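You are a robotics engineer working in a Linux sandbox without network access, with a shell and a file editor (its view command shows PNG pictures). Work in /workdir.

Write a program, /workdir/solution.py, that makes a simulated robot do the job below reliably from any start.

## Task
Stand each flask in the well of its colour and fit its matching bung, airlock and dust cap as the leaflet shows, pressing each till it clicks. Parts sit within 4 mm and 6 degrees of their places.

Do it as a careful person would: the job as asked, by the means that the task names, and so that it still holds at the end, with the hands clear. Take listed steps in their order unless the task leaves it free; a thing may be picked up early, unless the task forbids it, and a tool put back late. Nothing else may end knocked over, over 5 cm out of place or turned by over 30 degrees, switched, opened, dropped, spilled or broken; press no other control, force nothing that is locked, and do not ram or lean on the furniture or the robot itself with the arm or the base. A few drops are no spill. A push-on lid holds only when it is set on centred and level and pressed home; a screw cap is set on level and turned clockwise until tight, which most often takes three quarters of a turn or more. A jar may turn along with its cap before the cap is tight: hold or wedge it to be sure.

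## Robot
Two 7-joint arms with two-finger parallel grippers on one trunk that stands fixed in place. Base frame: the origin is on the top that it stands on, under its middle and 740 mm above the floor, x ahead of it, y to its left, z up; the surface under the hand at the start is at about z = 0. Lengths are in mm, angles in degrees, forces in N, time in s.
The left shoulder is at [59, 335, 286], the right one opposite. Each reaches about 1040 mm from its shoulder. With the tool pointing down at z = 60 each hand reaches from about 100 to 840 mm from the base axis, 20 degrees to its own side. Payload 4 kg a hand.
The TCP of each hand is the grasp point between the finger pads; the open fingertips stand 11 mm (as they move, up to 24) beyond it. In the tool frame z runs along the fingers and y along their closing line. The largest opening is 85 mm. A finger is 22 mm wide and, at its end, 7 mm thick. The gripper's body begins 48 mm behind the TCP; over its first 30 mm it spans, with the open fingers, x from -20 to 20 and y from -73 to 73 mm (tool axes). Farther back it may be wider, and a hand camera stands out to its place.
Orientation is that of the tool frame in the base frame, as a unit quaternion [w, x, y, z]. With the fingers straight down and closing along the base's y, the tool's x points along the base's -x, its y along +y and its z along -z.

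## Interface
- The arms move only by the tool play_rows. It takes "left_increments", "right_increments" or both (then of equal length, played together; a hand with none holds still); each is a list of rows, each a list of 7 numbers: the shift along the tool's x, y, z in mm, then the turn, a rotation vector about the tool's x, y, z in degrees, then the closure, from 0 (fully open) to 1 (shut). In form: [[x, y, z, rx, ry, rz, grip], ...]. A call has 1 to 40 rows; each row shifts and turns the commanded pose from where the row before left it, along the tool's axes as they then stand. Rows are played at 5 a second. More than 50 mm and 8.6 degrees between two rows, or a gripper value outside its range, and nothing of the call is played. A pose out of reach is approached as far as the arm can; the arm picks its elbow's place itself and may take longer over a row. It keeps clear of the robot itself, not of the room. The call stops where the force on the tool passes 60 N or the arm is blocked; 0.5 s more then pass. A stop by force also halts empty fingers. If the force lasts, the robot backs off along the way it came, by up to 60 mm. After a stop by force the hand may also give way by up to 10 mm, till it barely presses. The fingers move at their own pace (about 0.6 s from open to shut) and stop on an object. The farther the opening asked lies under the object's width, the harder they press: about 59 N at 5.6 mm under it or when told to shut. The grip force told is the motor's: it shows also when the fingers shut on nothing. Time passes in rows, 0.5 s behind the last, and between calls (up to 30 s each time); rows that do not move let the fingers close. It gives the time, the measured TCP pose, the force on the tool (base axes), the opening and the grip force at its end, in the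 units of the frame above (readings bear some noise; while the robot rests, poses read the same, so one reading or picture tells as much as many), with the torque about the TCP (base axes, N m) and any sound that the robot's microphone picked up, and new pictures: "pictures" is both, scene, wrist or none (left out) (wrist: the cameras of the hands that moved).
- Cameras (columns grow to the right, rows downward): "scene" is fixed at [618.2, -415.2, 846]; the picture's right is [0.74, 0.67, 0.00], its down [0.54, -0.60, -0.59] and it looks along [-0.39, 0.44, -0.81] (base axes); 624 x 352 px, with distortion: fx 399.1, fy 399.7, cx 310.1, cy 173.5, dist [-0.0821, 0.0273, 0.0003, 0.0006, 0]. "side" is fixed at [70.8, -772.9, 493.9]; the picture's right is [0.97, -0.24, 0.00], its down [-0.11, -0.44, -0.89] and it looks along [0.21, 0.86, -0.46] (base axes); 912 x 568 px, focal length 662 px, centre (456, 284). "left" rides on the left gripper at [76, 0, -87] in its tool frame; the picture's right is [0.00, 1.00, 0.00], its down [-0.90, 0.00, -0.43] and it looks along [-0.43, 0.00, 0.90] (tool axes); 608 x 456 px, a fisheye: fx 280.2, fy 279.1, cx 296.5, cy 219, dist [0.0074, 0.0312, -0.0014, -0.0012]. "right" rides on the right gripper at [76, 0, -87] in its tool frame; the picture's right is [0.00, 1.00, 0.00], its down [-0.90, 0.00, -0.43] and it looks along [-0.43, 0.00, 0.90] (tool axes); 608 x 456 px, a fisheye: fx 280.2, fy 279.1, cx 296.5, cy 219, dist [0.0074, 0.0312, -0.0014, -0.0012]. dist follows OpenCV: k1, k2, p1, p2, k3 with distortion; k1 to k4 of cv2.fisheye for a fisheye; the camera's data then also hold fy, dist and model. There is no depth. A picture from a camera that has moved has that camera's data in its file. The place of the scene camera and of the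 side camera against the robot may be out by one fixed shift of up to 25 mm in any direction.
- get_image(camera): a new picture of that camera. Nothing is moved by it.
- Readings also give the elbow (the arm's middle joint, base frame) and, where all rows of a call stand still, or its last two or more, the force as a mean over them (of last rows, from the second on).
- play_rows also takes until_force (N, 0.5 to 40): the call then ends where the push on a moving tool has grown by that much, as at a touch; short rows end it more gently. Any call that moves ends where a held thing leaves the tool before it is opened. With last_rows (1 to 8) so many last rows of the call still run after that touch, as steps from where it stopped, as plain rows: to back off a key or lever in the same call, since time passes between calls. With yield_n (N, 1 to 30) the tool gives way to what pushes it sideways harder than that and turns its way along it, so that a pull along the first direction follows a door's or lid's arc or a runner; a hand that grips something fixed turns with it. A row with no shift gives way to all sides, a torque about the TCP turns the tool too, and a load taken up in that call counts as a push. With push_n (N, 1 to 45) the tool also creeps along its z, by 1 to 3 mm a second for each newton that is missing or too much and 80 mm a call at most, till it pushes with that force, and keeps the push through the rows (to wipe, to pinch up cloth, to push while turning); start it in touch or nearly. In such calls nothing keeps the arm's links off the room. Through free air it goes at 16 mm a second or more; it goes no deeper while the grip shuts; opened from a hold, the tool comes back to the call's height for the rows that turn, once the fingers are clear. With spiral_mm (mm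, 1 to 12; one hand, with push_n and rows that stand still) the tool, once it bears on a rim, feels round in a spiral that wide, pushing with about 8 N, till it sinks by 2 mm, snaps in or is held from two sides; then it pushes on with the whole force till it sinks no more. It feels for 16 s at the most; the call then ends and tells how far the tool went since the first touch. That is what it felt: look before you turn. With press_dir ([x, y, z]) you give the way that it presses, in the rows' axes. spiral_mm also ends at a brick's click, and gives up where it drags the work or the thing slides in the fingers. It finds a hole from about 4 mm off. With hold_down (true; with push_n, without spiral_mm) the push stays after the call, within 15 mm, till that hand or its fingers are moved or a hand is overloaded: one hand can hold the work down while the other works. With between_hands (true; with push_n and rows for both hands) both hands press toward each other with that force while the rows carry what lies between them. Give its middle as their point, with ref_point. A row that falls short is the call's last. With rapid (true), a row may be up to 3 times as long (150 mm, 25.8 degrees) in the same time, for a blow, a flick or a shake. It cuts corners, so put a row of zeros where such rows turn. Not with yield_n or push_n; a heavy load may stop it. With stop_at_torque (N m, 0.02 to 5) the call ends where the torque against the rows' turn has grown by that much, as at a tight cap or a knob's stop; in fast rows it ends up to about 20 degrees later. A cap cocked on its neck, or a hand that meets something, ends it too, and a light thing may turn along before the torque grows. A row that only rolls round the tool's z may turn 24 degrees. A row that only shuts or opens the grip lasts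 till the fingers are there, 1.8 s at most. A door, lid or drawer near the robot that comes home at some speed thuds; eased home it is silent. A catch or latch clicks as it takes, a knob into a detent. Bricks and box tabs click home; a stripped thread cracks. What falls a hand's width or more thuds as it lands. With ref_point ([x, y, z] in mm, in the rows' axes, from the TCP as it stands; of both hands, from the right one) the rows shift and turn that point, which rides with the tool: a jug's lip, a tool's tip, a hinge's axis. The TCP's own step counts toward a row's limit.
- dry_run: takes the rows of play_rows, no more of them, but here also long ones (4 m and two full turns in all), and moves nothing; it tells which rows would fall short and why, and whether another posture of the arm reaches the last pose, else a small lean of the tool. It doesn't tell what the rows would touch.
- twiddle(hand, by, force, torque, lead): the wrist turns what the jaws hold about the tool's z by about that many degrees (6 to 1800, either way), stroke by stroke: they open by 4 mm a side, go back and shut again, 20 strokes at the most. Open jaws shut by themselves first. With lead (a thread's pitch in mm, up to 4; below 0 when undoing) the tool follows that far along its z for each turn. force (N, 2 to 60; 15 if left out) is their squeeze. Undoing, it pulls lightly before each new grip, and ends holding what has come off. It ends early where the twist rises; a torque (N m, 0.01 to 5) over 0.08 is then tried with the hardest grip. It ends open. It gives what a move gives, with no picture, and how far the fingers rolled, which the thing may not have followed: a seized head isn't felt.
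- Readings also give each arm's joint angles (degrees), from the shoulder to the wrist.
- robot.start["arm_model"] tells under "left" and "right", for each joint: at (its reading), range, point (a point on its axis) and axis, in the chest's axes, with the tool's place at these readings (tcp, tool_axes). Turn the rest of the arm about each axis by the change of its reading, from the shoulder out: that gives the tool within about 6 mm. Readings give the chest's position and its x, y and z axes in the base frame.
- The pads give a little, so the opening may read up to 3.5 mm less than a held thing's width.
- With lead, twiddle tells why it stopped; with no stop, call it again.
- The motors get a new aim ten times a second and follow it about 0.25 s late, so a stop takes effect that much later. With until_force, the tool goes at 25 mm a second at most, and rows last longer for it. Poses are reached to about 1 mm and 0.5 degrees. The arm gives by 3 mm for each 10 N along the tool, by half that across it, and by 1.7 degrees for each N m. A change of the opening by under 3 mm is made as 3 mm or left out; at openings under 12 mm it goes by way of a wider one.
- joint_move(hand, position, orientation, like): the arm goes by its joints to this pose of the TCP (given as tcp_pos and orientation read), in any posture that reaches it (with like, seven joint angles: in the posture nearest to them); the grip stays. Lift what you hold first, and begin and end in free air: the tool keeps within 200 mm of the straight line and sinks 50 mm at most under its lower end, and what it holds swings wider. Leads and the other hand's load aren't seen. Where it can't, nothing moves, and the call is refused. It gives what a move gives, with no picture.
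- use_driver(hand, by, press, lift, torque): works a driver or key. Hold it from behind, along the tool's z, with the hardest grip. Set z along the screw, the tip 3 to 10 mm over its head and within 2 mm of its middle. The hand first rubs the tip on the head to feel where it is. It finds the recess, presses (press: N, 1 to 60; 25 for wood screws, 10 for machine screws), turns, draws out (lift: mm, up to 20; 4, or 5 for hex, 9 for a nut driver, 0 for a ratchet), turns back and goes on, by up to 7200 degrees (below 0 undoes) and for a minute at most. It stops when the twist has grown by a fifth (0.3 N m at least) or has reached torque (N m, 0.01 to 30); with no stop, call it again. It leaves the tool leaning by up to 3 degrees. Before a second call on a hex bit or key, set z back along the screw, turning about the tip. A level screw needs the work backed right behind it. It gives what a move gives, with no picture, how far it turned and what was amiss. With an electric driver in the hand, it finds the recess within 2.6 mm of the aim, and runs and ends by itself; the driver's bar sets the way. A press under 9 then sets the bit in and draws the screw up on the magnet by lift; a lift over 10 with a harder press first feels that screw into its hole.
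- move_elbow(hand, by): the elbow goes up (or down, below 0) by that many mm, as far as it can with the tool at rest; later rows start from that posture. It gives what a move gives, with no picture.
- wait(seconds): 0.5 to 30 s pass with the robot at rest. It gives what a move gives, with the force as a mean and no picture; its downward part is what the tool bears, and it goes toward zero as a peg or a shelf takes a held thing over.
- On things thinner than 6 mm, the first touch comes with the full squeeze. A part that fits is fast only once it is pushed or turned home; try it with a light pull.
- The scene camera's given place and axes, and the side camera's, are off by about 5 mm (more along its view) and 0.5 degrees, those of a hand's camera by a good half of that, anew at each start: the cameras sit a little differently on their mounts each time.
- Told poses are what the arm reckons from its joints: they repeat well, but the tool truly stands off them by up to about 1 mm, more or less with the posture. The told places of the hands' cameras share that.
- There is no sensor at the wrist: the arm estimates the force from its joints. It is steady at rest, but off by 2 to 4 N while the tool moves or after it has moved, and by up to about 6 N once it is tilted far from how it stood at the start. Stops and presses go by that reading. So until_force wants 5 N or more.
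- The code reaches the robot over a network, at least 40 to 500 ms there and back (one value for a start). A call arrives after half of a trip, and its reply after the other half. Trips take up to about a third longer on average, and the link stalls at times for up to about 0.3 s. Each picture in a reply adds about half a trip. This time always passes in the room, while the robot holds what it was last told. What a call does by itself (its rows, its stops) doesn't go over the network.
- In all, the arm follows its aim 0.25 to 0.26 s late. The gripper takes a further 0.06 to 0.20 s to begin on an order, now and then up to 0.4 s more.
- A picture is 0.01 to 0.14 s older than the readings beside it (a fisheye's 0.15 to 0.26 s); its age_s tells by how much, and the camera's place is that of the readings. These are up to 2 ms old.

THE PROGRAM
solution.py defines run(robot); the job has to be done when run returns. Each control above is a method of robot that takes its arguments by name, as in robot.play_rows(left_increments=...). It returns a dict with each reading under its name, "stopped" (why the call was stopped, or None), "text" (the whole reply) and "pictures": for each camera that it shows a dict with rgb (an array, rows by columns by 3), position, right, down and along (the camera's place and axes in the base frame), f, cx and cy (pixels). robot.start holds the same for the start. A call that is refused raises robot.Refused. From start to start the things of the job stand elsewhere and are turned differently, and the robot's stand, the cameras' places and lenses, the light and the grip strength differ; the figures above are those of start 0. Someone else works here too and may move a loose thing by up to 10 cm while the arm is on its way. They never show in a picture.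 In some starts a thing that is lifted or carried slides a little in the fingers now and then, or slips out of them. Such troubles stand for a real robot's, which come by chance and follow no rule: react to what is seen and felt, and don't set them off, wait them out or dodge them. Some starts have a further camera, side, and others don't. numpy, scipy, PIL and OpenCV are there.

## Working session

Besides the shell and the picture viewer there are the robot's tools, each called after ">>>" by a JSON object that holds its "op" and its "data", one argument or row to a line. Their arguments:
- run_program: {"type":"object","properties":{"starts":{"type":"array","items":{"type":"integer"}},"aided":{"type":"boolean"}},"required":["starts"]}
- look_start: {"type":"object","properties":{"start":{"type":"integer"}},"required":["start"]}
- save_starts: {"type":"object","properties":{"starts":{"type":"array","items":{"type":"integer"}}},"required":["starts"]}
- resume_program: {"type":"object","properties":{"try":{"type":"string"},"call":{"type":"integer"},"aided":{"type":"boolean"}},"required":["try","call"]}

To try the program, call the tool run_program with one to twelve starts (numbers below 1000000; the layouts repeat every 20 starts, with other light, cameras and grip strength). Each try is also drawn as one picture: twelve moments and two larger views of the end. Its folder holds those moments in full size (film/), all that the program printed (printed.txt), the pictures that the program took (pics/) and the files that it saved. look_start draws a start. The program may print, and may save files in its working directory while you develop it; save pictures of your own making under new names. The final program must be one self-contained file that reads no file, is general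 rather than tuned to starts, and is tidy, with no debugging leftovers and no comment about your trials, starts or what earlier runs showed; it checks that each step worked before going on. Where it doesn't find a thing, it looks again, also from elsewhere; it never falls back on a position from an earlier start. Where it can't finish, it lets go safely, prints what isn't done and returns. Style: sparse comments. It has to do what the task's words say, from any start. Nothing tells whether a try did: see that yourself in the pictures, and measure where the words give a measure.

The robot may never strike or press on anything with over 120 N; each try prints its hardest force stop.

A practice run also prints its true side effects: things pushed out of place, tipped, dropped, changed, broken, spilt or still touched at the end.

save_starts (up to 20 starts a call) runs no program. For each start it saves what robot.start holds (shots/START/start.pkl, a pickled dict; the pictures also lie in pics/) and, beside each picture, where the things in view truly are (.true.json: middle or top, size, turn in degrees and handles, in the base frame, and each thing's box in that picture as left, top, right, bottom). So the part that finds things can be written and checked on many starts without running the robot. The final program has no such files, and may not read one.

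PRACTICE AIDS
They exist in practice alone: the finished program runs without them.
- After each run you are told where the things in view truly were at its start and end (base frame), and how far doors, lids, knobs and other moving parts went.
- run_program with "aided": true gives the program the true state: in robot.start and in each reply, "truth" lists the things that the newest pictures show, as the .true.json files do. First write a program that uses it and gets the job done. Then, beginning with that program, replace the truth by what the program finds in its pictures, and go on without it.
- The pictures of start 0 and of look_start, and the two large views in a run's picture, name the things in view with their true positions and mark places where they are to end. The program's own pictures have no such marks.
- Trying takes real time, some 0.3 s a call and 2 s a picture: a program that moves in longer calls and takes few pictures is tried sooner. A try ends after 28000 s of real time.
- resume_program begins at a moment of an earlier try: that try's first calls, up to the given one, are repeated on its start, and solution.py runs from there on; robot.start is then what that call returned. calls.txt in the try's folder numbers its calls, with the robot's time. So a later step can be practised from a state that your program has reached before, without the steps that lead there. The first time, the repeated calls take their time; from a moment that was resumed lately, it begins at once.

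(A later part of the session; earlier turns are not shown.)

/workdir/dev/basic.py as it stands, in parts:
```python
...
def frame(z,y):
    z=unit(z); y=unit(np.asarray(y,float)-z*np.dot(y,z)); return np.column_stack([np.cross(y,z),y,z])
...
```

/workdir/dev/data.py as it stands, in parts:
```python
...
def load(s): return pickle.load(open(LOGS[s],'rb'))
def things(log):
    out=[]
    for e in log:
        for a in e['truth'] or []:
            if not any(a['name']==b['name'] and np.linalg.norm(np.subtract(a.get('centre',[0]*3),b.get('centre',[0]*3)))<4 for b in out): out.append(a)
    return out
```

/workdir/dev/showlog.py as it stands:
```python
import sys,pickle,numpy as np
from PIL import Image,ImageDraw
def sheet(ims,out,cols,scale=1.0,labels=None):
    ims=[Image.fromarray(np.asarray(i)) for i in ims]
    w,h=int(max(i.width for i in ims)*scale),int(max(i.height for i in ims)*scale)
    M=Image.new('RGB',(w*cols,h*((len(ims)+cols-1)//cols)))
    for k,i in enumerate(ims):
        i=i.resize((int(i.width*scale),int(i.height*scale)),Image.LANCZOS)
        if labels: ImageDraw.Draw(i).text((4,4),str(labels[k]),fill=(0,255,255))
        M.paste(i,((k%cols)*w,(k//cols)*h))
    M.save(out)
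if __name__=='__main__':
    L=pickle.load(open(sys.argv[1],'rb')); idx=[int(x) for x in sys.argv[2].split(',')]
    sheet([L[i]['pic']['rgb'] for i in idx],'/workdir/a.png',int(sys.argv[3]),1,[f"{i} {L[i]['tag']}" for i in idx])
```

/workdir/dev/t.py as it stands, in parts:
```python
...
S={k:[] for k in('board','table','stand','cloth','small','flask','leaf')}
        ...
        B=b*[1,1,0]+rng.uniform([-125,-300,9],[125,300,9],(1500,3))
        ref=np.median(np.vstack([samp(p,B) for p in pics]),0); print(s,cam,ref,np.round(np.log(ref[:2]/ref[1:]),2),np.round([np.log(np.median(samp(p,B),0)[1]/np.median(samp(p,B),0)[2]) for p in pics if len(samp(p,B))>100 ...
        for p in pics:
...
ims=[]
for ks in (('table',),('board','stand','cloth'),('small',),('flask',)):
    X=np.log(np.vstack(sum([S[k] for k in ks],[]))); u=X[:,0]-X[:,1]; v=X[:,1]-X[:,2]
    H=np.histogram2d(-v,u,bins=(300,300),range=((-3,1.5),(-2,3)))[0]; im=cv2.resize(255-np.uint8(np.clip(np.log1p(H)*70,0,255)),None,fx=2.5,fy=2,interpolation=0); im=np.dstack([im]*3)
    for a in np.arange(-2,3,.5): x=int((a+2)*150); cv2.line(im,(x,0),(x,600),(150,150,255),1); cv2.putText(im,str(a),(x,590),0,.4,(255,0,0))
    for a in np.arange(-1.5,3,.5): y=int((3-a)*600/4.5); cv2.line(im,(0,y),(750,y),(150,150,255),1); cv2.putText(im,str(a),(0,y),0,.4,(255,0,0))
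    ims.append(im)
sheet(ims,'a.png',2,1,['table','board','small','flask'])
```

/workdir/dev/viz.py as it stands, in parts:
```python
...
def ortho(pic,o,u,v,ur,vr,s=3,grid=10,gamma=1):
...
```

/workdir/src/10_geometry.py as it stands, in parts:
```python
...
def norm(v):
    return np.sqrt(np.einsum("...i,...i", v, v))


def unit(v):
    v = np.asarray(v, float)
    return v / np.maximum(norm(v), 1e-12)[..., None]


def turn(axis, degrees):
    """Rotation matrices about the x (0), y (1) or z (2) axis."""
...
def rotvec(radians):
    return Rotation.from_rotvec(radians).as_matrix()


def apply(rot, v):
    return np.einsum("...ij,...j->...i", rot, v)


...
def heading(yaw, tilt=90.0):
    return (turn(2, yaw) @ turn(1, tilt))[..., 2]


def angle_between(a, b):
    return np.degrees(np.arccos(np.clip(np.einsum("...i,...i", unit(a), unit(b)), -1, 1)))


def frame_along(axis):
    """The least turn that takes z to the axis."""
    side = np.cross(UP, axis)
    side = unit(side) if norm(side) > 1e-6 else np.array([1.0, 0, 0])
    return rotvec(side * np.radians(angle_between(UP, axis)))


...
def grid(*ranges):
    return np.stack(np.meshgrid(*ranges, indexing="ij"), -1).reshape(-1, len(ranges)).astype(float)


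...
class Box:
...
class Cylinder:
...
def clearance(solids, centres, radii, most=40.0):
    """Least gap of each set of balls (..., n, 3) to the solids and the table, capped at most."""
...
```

View /workdir/a.png

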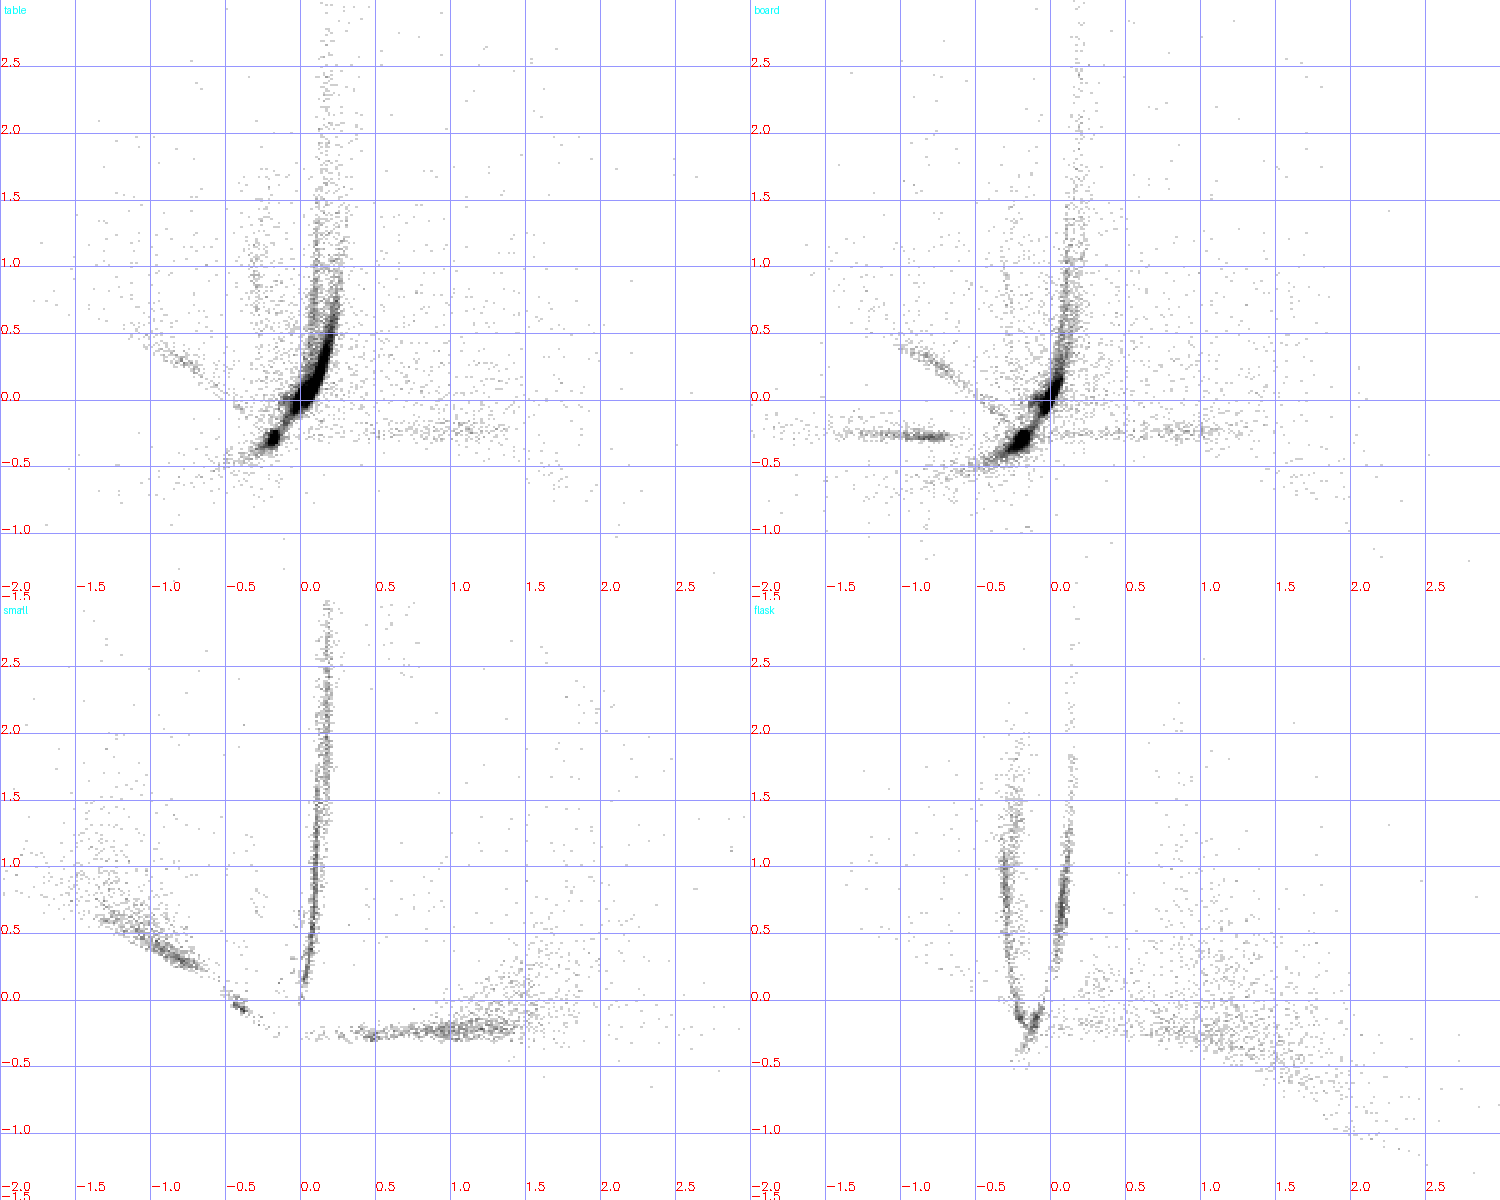

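```bash
cd /workdir; python3 - <<'E'
s=open('dev/t.py').read()
a=s.index('ims=[]')
s=s[:a].replace("print(s,cam","0 and print(s,cam")+'''ims=[]
for ks in (('table',),('board','stand','cloth'),('small',),('flask',)):
    X=np.vstack(sum([S[k] for k in ks],[]))*[.8,.70,.555]; X=X[X.max(1)>.12]
    hsv=cv2.cvtColor(np.float32(X)[None],cv2.COLOR_RGB2HSV)[0]; h=(hsv[:,0]+40)%360-40
    H=np.histogram2d(-hsv[:,1],h,bins=(100,300),range=((-1,0),(-40,260)))[0]; im=cv2.resize(255-np.uint8(np.clip(np.log1p(H)*45,0,255)),None,fx=4,fy=3,interpolation=0); im=np.dstack([im]*3)
    for a in np.arange(-40,260,20): x=int((a+40)*4); cv2.line(im,(x,0),(x,600),(150,150,255),1); cv2.putText(im,str(a),(x,290),0,.4,(255,0,0))
    for a in np.arange(0,1,.2): y=int((1-a)*300); cv2.line(im,(0,y),(1200,y),(150,150,255),1); cv2.putText(im,'%.1f'%a,(0,y),0,.4,(255,0,0))
    ims.append(im)
sheet(ims,'a.png',1,1,['table','board','small','flask'])
'''
open('dev/t.py','w').write(s)
E
python3 dev/t.py
```

```text
(no output)
```

View /workdir/a.png

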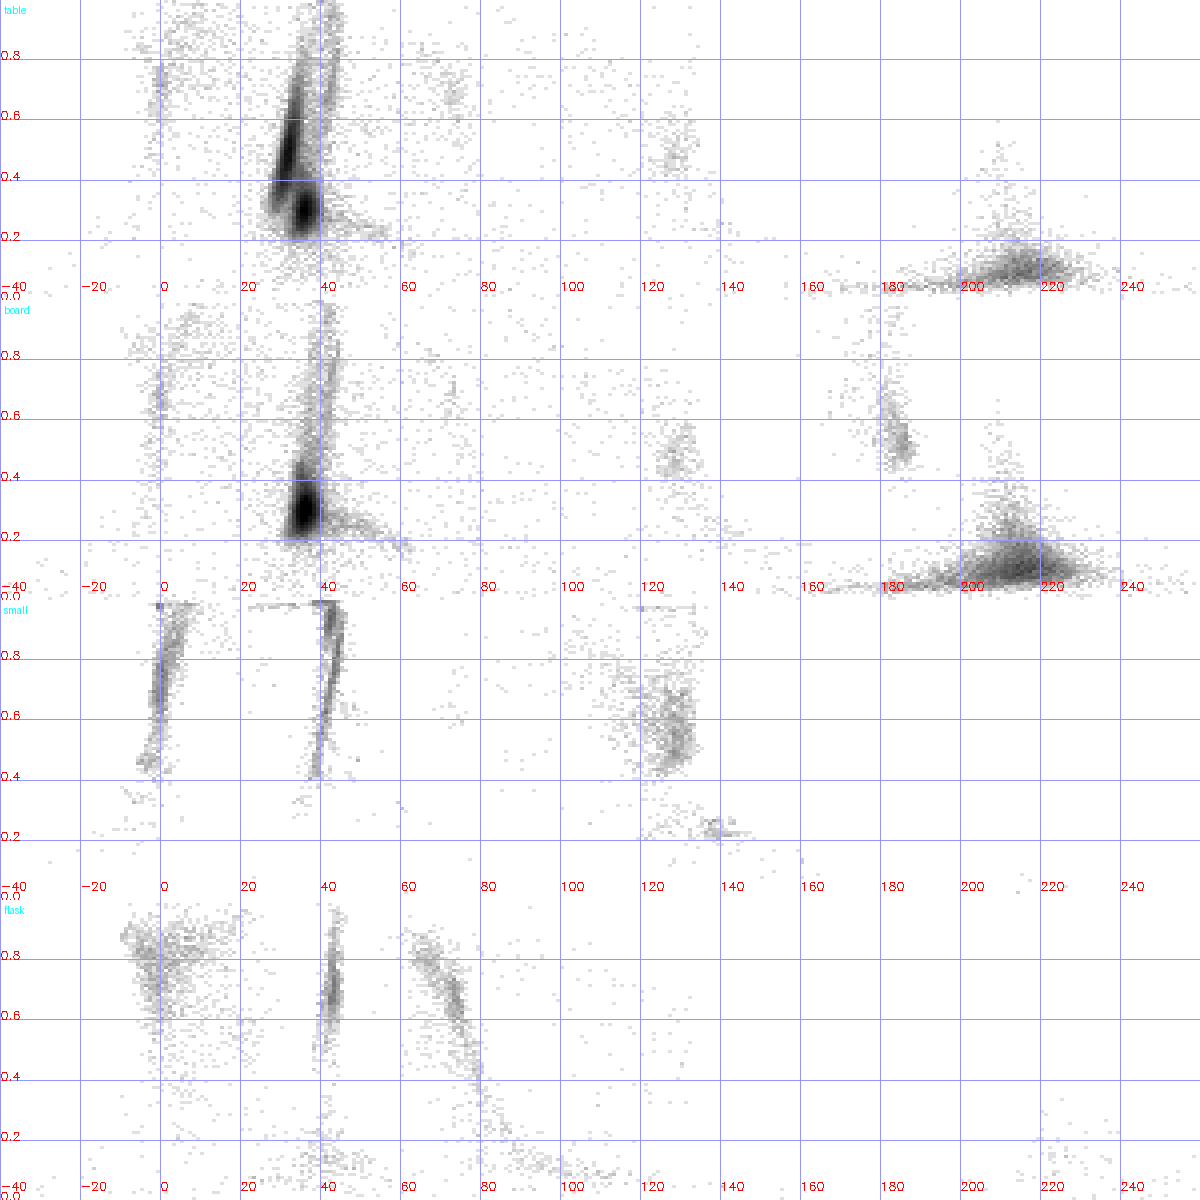

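```bash
cd /workdir; cat > src/25_things.py <<'E'
# ---------------------------------------------------------------- the things of the job

COLOURS = ("yellow", "green", "red")
BOARD_TOP, RACK_TOP, STAND_TOP = 9.0, 26.0, 45.0
WELL_PITCH, WELL_RADIUS, MARK_OFFSET, MARK_HALF = 88.0, 29.6, -38.0, np.array([31.0, 5.0])
LEAFLET_HALF = np.array([210.0, 96.5, 132.5])


@dataclass(frozen=True)
class Kind:
    """A round part as discs (radius, from, to) along its axis, measured from the end that goes in."""
    name: str
    length: float
    body: tuple
    painted: tuple
    grips: tuple
    seat: float
    entry: float


FLASK = Kind("flask", 122, body=((29.3, 0, 80), (26, 80, 92), (21, 92, 103), (15.5, 103, 122)),
             painted=((26, 3, 84), (29.3, 25, 66)), grips=((15.5, 103, 122), (29, 24, 72)), seat=27, entry=18)
BUNG = Kind("bung", 27, body=((11, 0, 12), (15.5, 12, 27)),
            painted=((11, 0, 12), (15.5, 12, 27)), grips=((15.5, 12, 27),), seat=137, entry=12)
AIRLOCK = Kind("airlock", 60, body=((4.5, 0, 16), (15, 18, 60)),
               painted=((4.5, 0, 16), (10.5, 16, 21), (13, 18.5, 21), (15, 21, 60)), grips=((15, 21, 60),), seat=148, entry=16)
CAP = Kind("dust cap", 14, body=((18.5, 0, 14),), painted=((18.5, 0, 14),), grips=((18.5, 0, 14),), seat=199, entry=9)
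KINDS = (FLASK, BUNG, AIRLOCK, CAP)


@dataclass(frozen=True, eq=False)
class Part:
    kind: Kind
    colour: str
    centre: np.ndarray
    axis: np.ndarray

    def __str__(self):
        return f"{self.colour} {self.kind.name}"

    def at(self, height):
        """The point of its axis at this height over its lower end."""
        return self.centre + np.multiply.outer(np.asarray(height) - self.kind.length / 2, self.axis)

    def moved(self, position, rot):
        return replace(self, centre=position + rot @ self.centre, axis=rot @ self.axis)

    def seen_from(self, position, rot):
        return self.moved(-position @ rot, rot.T)

    def solids(self, shrink=0.0):
        return [Cylinder(self.at(low), self.at(high), radius - shrink) for radius, low, high in self.kind.body]

    def balls(self):
        """Balls that cover it."""
        return np.array([(*self.at(height), 1.15 * radius) for radius, low, high in self.kind.body
                         for height in np.linspace(low, high, int((high - low) / radius) + 2)])

    def skin(self):
        """Points all over its surface."""
        ring = heading(np.arange(0, 360, 22.5)) @ frame_along(self.axis).T
        return np.vstack([self.at(height) + radius * ring for radius, low, high in self.kind.body
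                          for height in np.linspace(low, high, int((high - low) / 12) + 2)])


@dataclass(frozen=True)
class Spot:
    """Where something lies on the table."""
    x: float
    y: float
    yaw: float

    rot = property(lambda self: turn(2, self.yaw))

    def point(self, local):
        return np.asarray(local, float) @ self.rot.T + [self.x, self.y, 0]

    def local(self, points):
        return (points - [self.x, self.y, 0]) @ self.rot

    def box(self, centre, half):
        return Box(self.point(centre), half, self.rot)


E
cat > src/30_vision.py <<'E'
# ---------------------------------------------------------------- pictures

BOARD_COLOUR = np.array([0.80, 0.70, 0.555])


def ramp(value, zero, one):
    return np.clip((value - zero) / (one - zero), 0, 1)


class Camera:
    """What is learnt of a hand's camera: its colour balance and how it sits on its mount."""

    def __init__(self):
        self.gain = np.array([1.05, 1.04, 1.03]) / 255
        self.mount = np.zeros(6)


class View:
    def __init__(self, camera, picture):
        self.camera, self.picture = camera, picture
        self.told = np.array(picture["position"], float)
        self.told_axes = Rotation.from_matrix(np.column_stack([picture[k] for k in ("right", "down", "along")])).as_matrix()
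        self.layers = {}

    origin = property(lambda self: self.told + self.told_axes @ self.camera.mount[:3])
    axes = property(lambda self: self.told_axes @ rotvec(np.radians(self.camera.mount[3:])))

    def project(self, points):
        lens = self.picture
        local = ((points - self.origin) @ self.axes).astype(np.float32)
        across = np.maximum(np.hypot(local[..., 0], local[..., 1]), 1e-6)
        angle = np.arctan2(across, local[..., 2])
        scale = angle * np.polyval(np.float32([*lens["dist"][3::-1], 1]), np.minimum(angle, 1.3) ** 2) / across
        return local[..., 0] * scale * lens["f"] + lens["cx"], local[..., 1] * scale * lens["fy"] + lens["cy"]

    def sample(self, points, *names):
        """The layers' values where the points show; zero outside the picture."""
        count = points[..., 0].size
        maps = [np.resize(m, (count // 512 + 1, 512)) for m in self.project(points.reshape(-1, 3))]
        return [cv2.remap(self.layer(name), *maps, cv2.INTER_LINEAR).ravel()[:count].reshape(points.shape[:-1]) for name in names]

    def layer(self, name):
        if not self.layers:
            self.layers = self.classify()
        return self.layers[name]

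    def classify(self):
        sharp = (self.picture["rgb"] * self.camera.gain).astype(np.float32)
        soft = cv2.GaussianBlur(sharp, (0, 0), 0.7)
        hue, saturation, value = cv2.split(cv2.cvtColor(soft, cv2.COLOR_RGB2HSV))
        red, green, blue = cv2.split(soft)
        hue = (hue + 60) % 360 - 60
        vivid = ramp(saturation * value, 0.035, 0.07)
        lit = ramp(value, 0.12, 0.2)

        def hues(low, high, edge):
            return ramp(hue, low - edge, low + edge) * ramp(hue, high + edge, high - edge)

        layers = {
            "red": hues(-30, 17, 4) * ramp(saturation, 0.22, 0.36) * ramp(red - green, 0.06, 0.11),
            "green": hues(58, 158, 6) * ramp(saturation, 0.12, 0.2) * vivid * ramp(green - red, 0.0, 0.025),
            "yellow": hues(28, 56, 4) * ramp((2 * green - red - blue) / (green + 0.25), 0.11, 0.19) * ramp(saturation, 0.35, 0.5),
            "cloth": hues(162, 197, 5) * ramp(saturation, 0.25, 0.4) * ramp(green - red, 0.02, 0.05),
            "paper": ramp(saturation, 0.22, 0.15) * ramp(value, 0.3, 0.45) * ramp(red - blue, -0.03, 0.0),
            "pale": ramp(saturation, 0.55, 0.2) * lit,
        }
        coloured = np.minimum(sum(layers[name] for name in (*COLOURS, "cloth")), 1)
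        layers["slate"] = ramp(blue - red, -0.02, 0.01) * ramp(value, 0.05, 0.12) * (1 - coloured)
        layers["wood"] = hues(21, 50, 4) * ramp(saturation, 0.18, 0.26) * lit * (1 - coloured)
        layers["seen"] = np.maximum(lit, coloured)
        layers["tint"] = sharp @ np.float32([-1, 2, -1])
        layers["grey"] = sharp.mean(-1)
        layers["red "], layers["green "], layers["blue "] = cv2.split(sharp)
        return layers


E
cat > dev/t.py <<'E'
import sys; sys.path.insert(0,'dev')
from viz import *; from data import *
import glob
exec(''.join(open(f).read() for f in sorted(glob.glob('src/[123]*.py'))))
rng=np.random.default_rng(0); ims=[]
for s,idx in ((25,(2,4,8)),(28,(1,5,7)),(30,(1,3,8))):
    L=load(s); T=things(L); b=np.array([a for a in T if a['name'].endswith('board')][0]['centre'])
    for i in idx:
        c=Camera(); V=[View(c,e['pic']) for e in L if e['cam']==L[i]['cam']]
        B=b*[1,1,0]+rng.uniform([-125,-300,9],[125,300,9],(1500,3))
        X=np.vstack([np.stack(v.sample(B,'red ','green ','blue ','wood'),-1) for v in V]); c.gain*=BOARD_COLOUR/np.median(X[X[:,3]>.5,:3],0)
        v=View(c,L[i]['pic']); im=sum(v.layer(n)[...,None]*np.array(k) for n,k in dict(red=(255,0,0),green=(0,255,0),yellow=(255,255,0),cloth=(0,255,255),paper=(255,255,255),slate=(0,0,255),wood=(90,70,50)).items())
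        ims.append(np.uint8(np.clip(im,0,255)))
sheet(ims,'a.png',3,1,['']*9)
E
python3 dev/t.py
```

```text
(no output)
```

View /workdir/a.png

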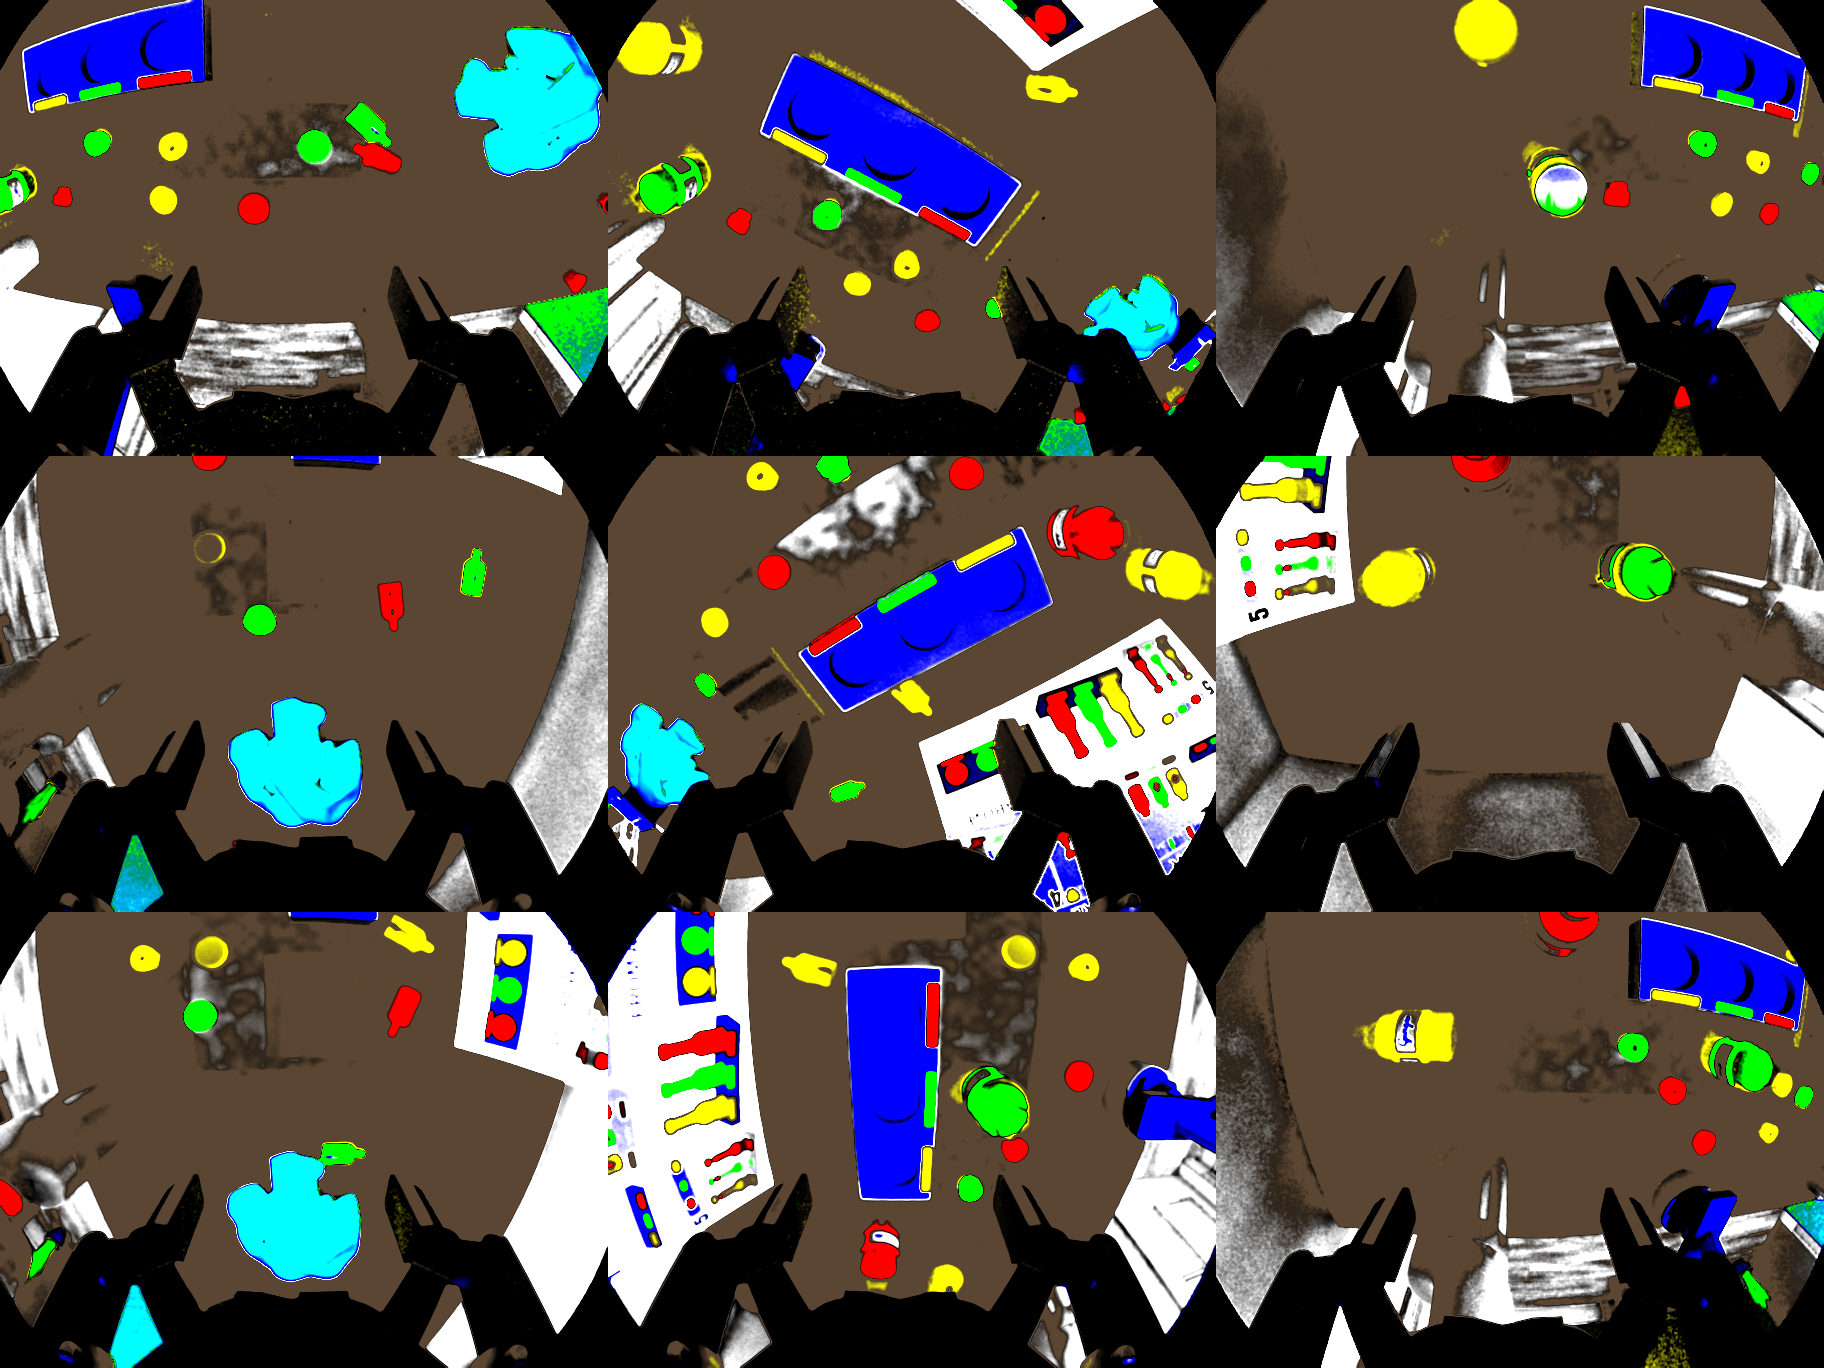

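```bash
cd /workdir; cat > src/35_fitting.py <<'E'
# ---------------------------------------------------------------- fitting parts to pictures

def miss(kind, centre, axis, points, directions):
    """How far rays pass outside the coloured outline of parts (..., 3), as (..., rays); negative inside."""
    middle = points.mean(0)
    points, directions, centre, axis = (np.float32(v) for v in (points - middle, directions, centre - middle, axis))
    cos = axis @ directions.T
    sin = np.sqrt(np.maximum(1 - cos ** 2, 1e-5))
    up = axis @ points.T - (axis * centre).sum(-1)[..., None]
    ahead = (points * directions).sum(-1) - centre @ directions.T
    along = (up - cos * ahead) / sin
    across = ((axis @ np.cross(points, directions).T - np.cross(axis, centre) @ directions.T) / sin) ** 2
    cos = np.maximum(np.abs(cos), 0.02)
    gap = np.float32(np.inf)
    for radius, low, high in kind.painted:
        beyond = np.abs(along - (low + high - kind.length) / 2 * sin) - (high - low) / 2 * sin
        stretched = (np.maximum(beyond, 0) / cos) ** 2
        size = np.sqrt(across + stretched)
        rim = (size - radius) * (size + 1e-3) / (np.sqrt(across + stretched / cos ** 2) + 1e-3)
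        gap = np.minimum(gap, np.maximum(rim, beyond - radius * cos))
    return gap


def screen(view, centre, radius, step):
    """A square of points through the centre that faces the camera, and its two axes."""
    axes = frame_along(centre - view.origin)[:, :2].T
    ticks = np.arange(-radius, radius + step / 2, step)
    return (centre + grid(ticks, ticks) @ axes).reshape(len(ticks), len(ticks), 3), axes


def unhidden(view, points, solids):
    back = view.origin - points
    way = points[..., None, :] + unit(back)[..., None, :] * np.arange(20, norm(back).max() - 30, 12.0)[:, None]
    return clearance(solids + view.robot, way + [0, 0, 1e-3], 0.0, most=0.01) > -1 if way.size else np.ones(back.shape[:-1], bool)


class Rays:
    """Rays past a place, each with its vote for or against a part of a colour."""

    def __init__(self, views, colour, centre, radius, step, solids=(), known=(), labelled=False):
        rays = [np.zeros((0, 9))]
        for view in views:
            if view.sharpness(centre) < 0.1:
                continue
            points = screen(view, centre, radius, step)[0].reshape(-1, 3)
            points = points[norm(points - centre) < radius]
            directions = unit(points - view.origin)
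            own, wood, paper, seen = view.sample(points, colour, "wood", "paper", "seen")
            against = wood + 0.5 * np.maximum(seen - own - wood - paper, 0) + paper * (0.1 if labelled else 0.5)
            weight = view.sharpness(centre) * step ** 2 * unhidden(view, points, list(solids))
            for other in known:
                weight = weight * (miss(other.kind, other.centre, other.axis, points, directions) > 1.5)
            rays.append(np.column_stack([points, directions, own * weight, against * weight, seen * weight])[seen * weight > 0])
        rays = np.vstack(rays)
        self.points, self.directions, (self.own, self.against, self.seen) = rays[:, :3], rays[:, 3:6], np.float32(rays[:, 6:].T)
        self.step = step

    def gain(self, kind, centres, axes):
        inside = np.clip(0.5 - miss(kind, centres, axes, self.points, self.directions) / self.step, 0, 1)
        return inside @ (self.own - self.against)

    def match(self, part):
        """From 0 to 1, how well the part's outline and the patch of its colour agree; and the area in sight."""
        if len(self.points) == 0:
            return 0.0, 0.0
        gap = miss(part.kind, part.centre, part.axis, self.points, self.directions)
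        inside = np.clip(0.5 - gap / self.step, 0, 1)
        spill = ((1 - inside) * (gap < 9)) @ self.own
        return float(inside @ self.own / (inside @ (self.own + self.against) + spill + 20)), float(inside @ self.seen)


def rough_fit(rays, part, spread, swing, frame=np.eye(3), count=400):
    """Random search round a guess; spread (mm) and swing (degrees) are given along the frame's axes."""
    random = np.random.default_rng(0)
    centres, axes = part.centre[None], part.axis[None]
    for shrink in (1, 0.45, 0.25, 0.12, 0.06):
        parents = random.integers(len(centres), size=count)
        turns = random.normal(size=(count, 3)) * np.radians(swing) * shrink ** 1.4
        shifts = random.normal(size=(count, 3)) * spread * shrink ** 0.7
        centres = np.vstack([centres, centres[parents] + shifts @ frame.T])
        axes = np.vstack([axes, apply(rotvec(turns @ frame.T), axes[parents])])
        best = np.argsort(-rays.gain(part.kind, centres, axes))[:max(3, int(30 * shrink))]
        centres, axes, count = centres[best], axes[best], max(count * 2 // 3, 120)
    return replace(part, centre=centres[0], axis=axes[0])


def outline(view, part, reach, solids):
    """Where the picture shows the part's edge, within reach (mm) of where it is expected: rays and their weights."""
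    step = 1.0 if part.kind is FLASK else 0.5
    points, axes = screen(view, part.centre, 0.62 * np.hypot(part.kind.length, 2 * part.kind.painted[-1][0]) + 2, 2 * step)
    flat = points.reshape(-1, 3)
    gap = miss(part.kind, part.centre, part.axis, flat, unit(flat - view.origin)).reshape(points.shape[:2])
    on = np.abs(gap) < step
    normals = unit(np.stack(np.gradient(gap), -1)[on]) @ axes
    points = points[on] - gap[on][:, None] * normals
    pixel = norm(part.centre - view.origin) / view.picture["f"]
    offsets = np.arange(-reach / pixel - 6, reach / pixel + 6, 0.5)
    own, tint = view.sample(points[:, None] + normals[:, None] * (offsets * pixel)[:, None], part.colour, "tint")
    drop = ndimage.correlate1d(own, np.repeat([1, 0, -1], [6, 1, 6]) / 6, mode="nearest")
    drop *= np.exp(-0.3 * (offsets * pixel / (reach + pixel)) ** 2)
    slope = ndimage.gaussian_filter1d(tint, 1.5, order=1, mode="nearest") * (1 if part.colour == "red" else -1)
    found = offsets[drop.argmax(1)]
    for _ in range(3):
        share = np.maximum(slope, 0) ** 2 * np.exp(-0.5 * ((offsets - found[:, None]) / 2) ** 2) + 1e-12
        found = share @ offsets / share.sum(1)
    points = points + normals * (found * pixel)[:, None]
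    weight = ramp(drop.max(1), 0.3, 0.7) * ramp(share.sum(1), 2e-4, 2e-3) * unhidden(view, points, solids) * view.sharpness(part.centre)
    return np.column_stack([points, unit(points - view.origin), weight])[weight > 0]


def fine_fit(part, views, spread, swing, frame=np.eye(3), solids=(), reaches=(5, 3, 1.5, 1.5)):
    """Least squares on the outline; the guess holds to within spread (mm) and swing (degrees) along the frame's axes."""
    views = [view for view in views if view.sharpness(part.centre) > 0.1]
    doubt = np.concatenate([np.broadcast_to(spread, 3), np.broadcast_to(swing, 3)])
    change, probes = np.zeros(6), np.vstack([np.zeros(6), 0.2 * np.eye(6), -0.2 * np.eye(6)])

    def changed(by):
        return part.centre + by[..., :3] @ frame.T, rotvec(np.radians(by[..., 3:]) @ frame.T) @ part.axis

    for reach in reaches:
        guess = Part(part.kind, part.colour, *changed(change))
        rays = np.vstack([np.zeros((0, 7))] + [outline(view, guess, reach, list(solids)) for view in views])
        for _ in range(4 if len(rays) > 15 else 0):
            gaps = miss(part.kind, *changed(change + probes), rays[:, :3], rays[:, 3:6]).astype(float)
            slopes = (gaps[1:7] - gaps[7:]) / 0.4
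            weight = 0.5 * rays[:, 6] / (1 + (gaps[0] / (0.5 * reach)) ** 2) ** 2
            change -= np.linalg.solve(slopes * weight @ slopes.T + np.diag(doubt ** -2.0), slopes @ (weight * gaps[0]) + change / doubt ** 2)
    return Part(part.kind, part.colour, *changed(change))


E
python3 - <<'E'
s=open('/workdir/src/30_vision.py').read()
s=s.replace('''    def __init__(self, camera, picture):
        self.camera, self.picture = camera, picture
''','''    def __init__(self, camera, picture, robot=()):
        self.camera, self.picture, self.robot = camera, picture, list(robot)
''')
s=s.replace('''    def sample(self, points''','''    def sharpness(self, point):
        """From 0 to 1, how much this view can tell about a place."""
        offset = point - self.origin
        return float(ramp(angle_between(offset, self.told_axes[:, 2]), 66, 54) * min(1, 340 / norm(offset)) ** 3)

    def sample(self, points''')
open('/workdir/src/30_vision.py','w').write(s)
E
cat > dev/t.py <<'E'
import sys; sys.path.insert(0,'dev')
from viz import *; from data import *
import glob
exec(''.join(open(f).read() for f in sorted(glob.glob('src/[123]*.py'))))
ims=[]
L=load(26); T=things(L); g=lambda n:[a for a in T if a['name'].endswith(n)][0]
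a=g('leaflet'); sp=Spot(*a['centre'][:2],a['yaw']); print(a,g('board'))
ims.append(ortho(L[5]['pic'],sp.point([0,-96.5,0]),sp.rot[:,0],sp.rot@unit([0,193,265]),(-260,260),(-40,360),s=1.5,grid=20))
ims.append(ortho(L[10]['pic'],sp.point([0,-96.5,0]),sp.rot[:,0],sp.rot@unit([0,193,265]),(-260,260),(-40,360),s=1.5,grid=20))
a=g('board'); sp=Spot(*a['centre'][:2],a['yaw'])
ims.append(ortho(L[1]['pic'],sp.point([0,0,26]),sp.rot[:,0],sp.rot[:,1],(120,340),(-140,140),s=3,grid=10))
ims.append(ortho(L[0]['pic'],sp.point([0,0,26]),sp.rot[:,0],sp.rot[:,1],(120,340),(-140,140),s=3,grid=10))
sheet(ims,'a.png',2,1,['']*9)
E
python3 dev/t.py
```

```text
{'name': 'airlock leaflet', 'centre': [615.0, 46.0, 133.0], 'size': [420.0, 193.0, 265.0], 'yaw': -94.0, 'tilt': 0, 'foot_top_z': [0.0, 265.0]} {'name': 'airlock parts board', 'centre': [305.0, 10.0, 13.0], 'size': [620.0, 260.0, 26.0], 'yaw': -90.0, 'tilt': 0, 'foot_top_z': [0.0, 26.0]}
```

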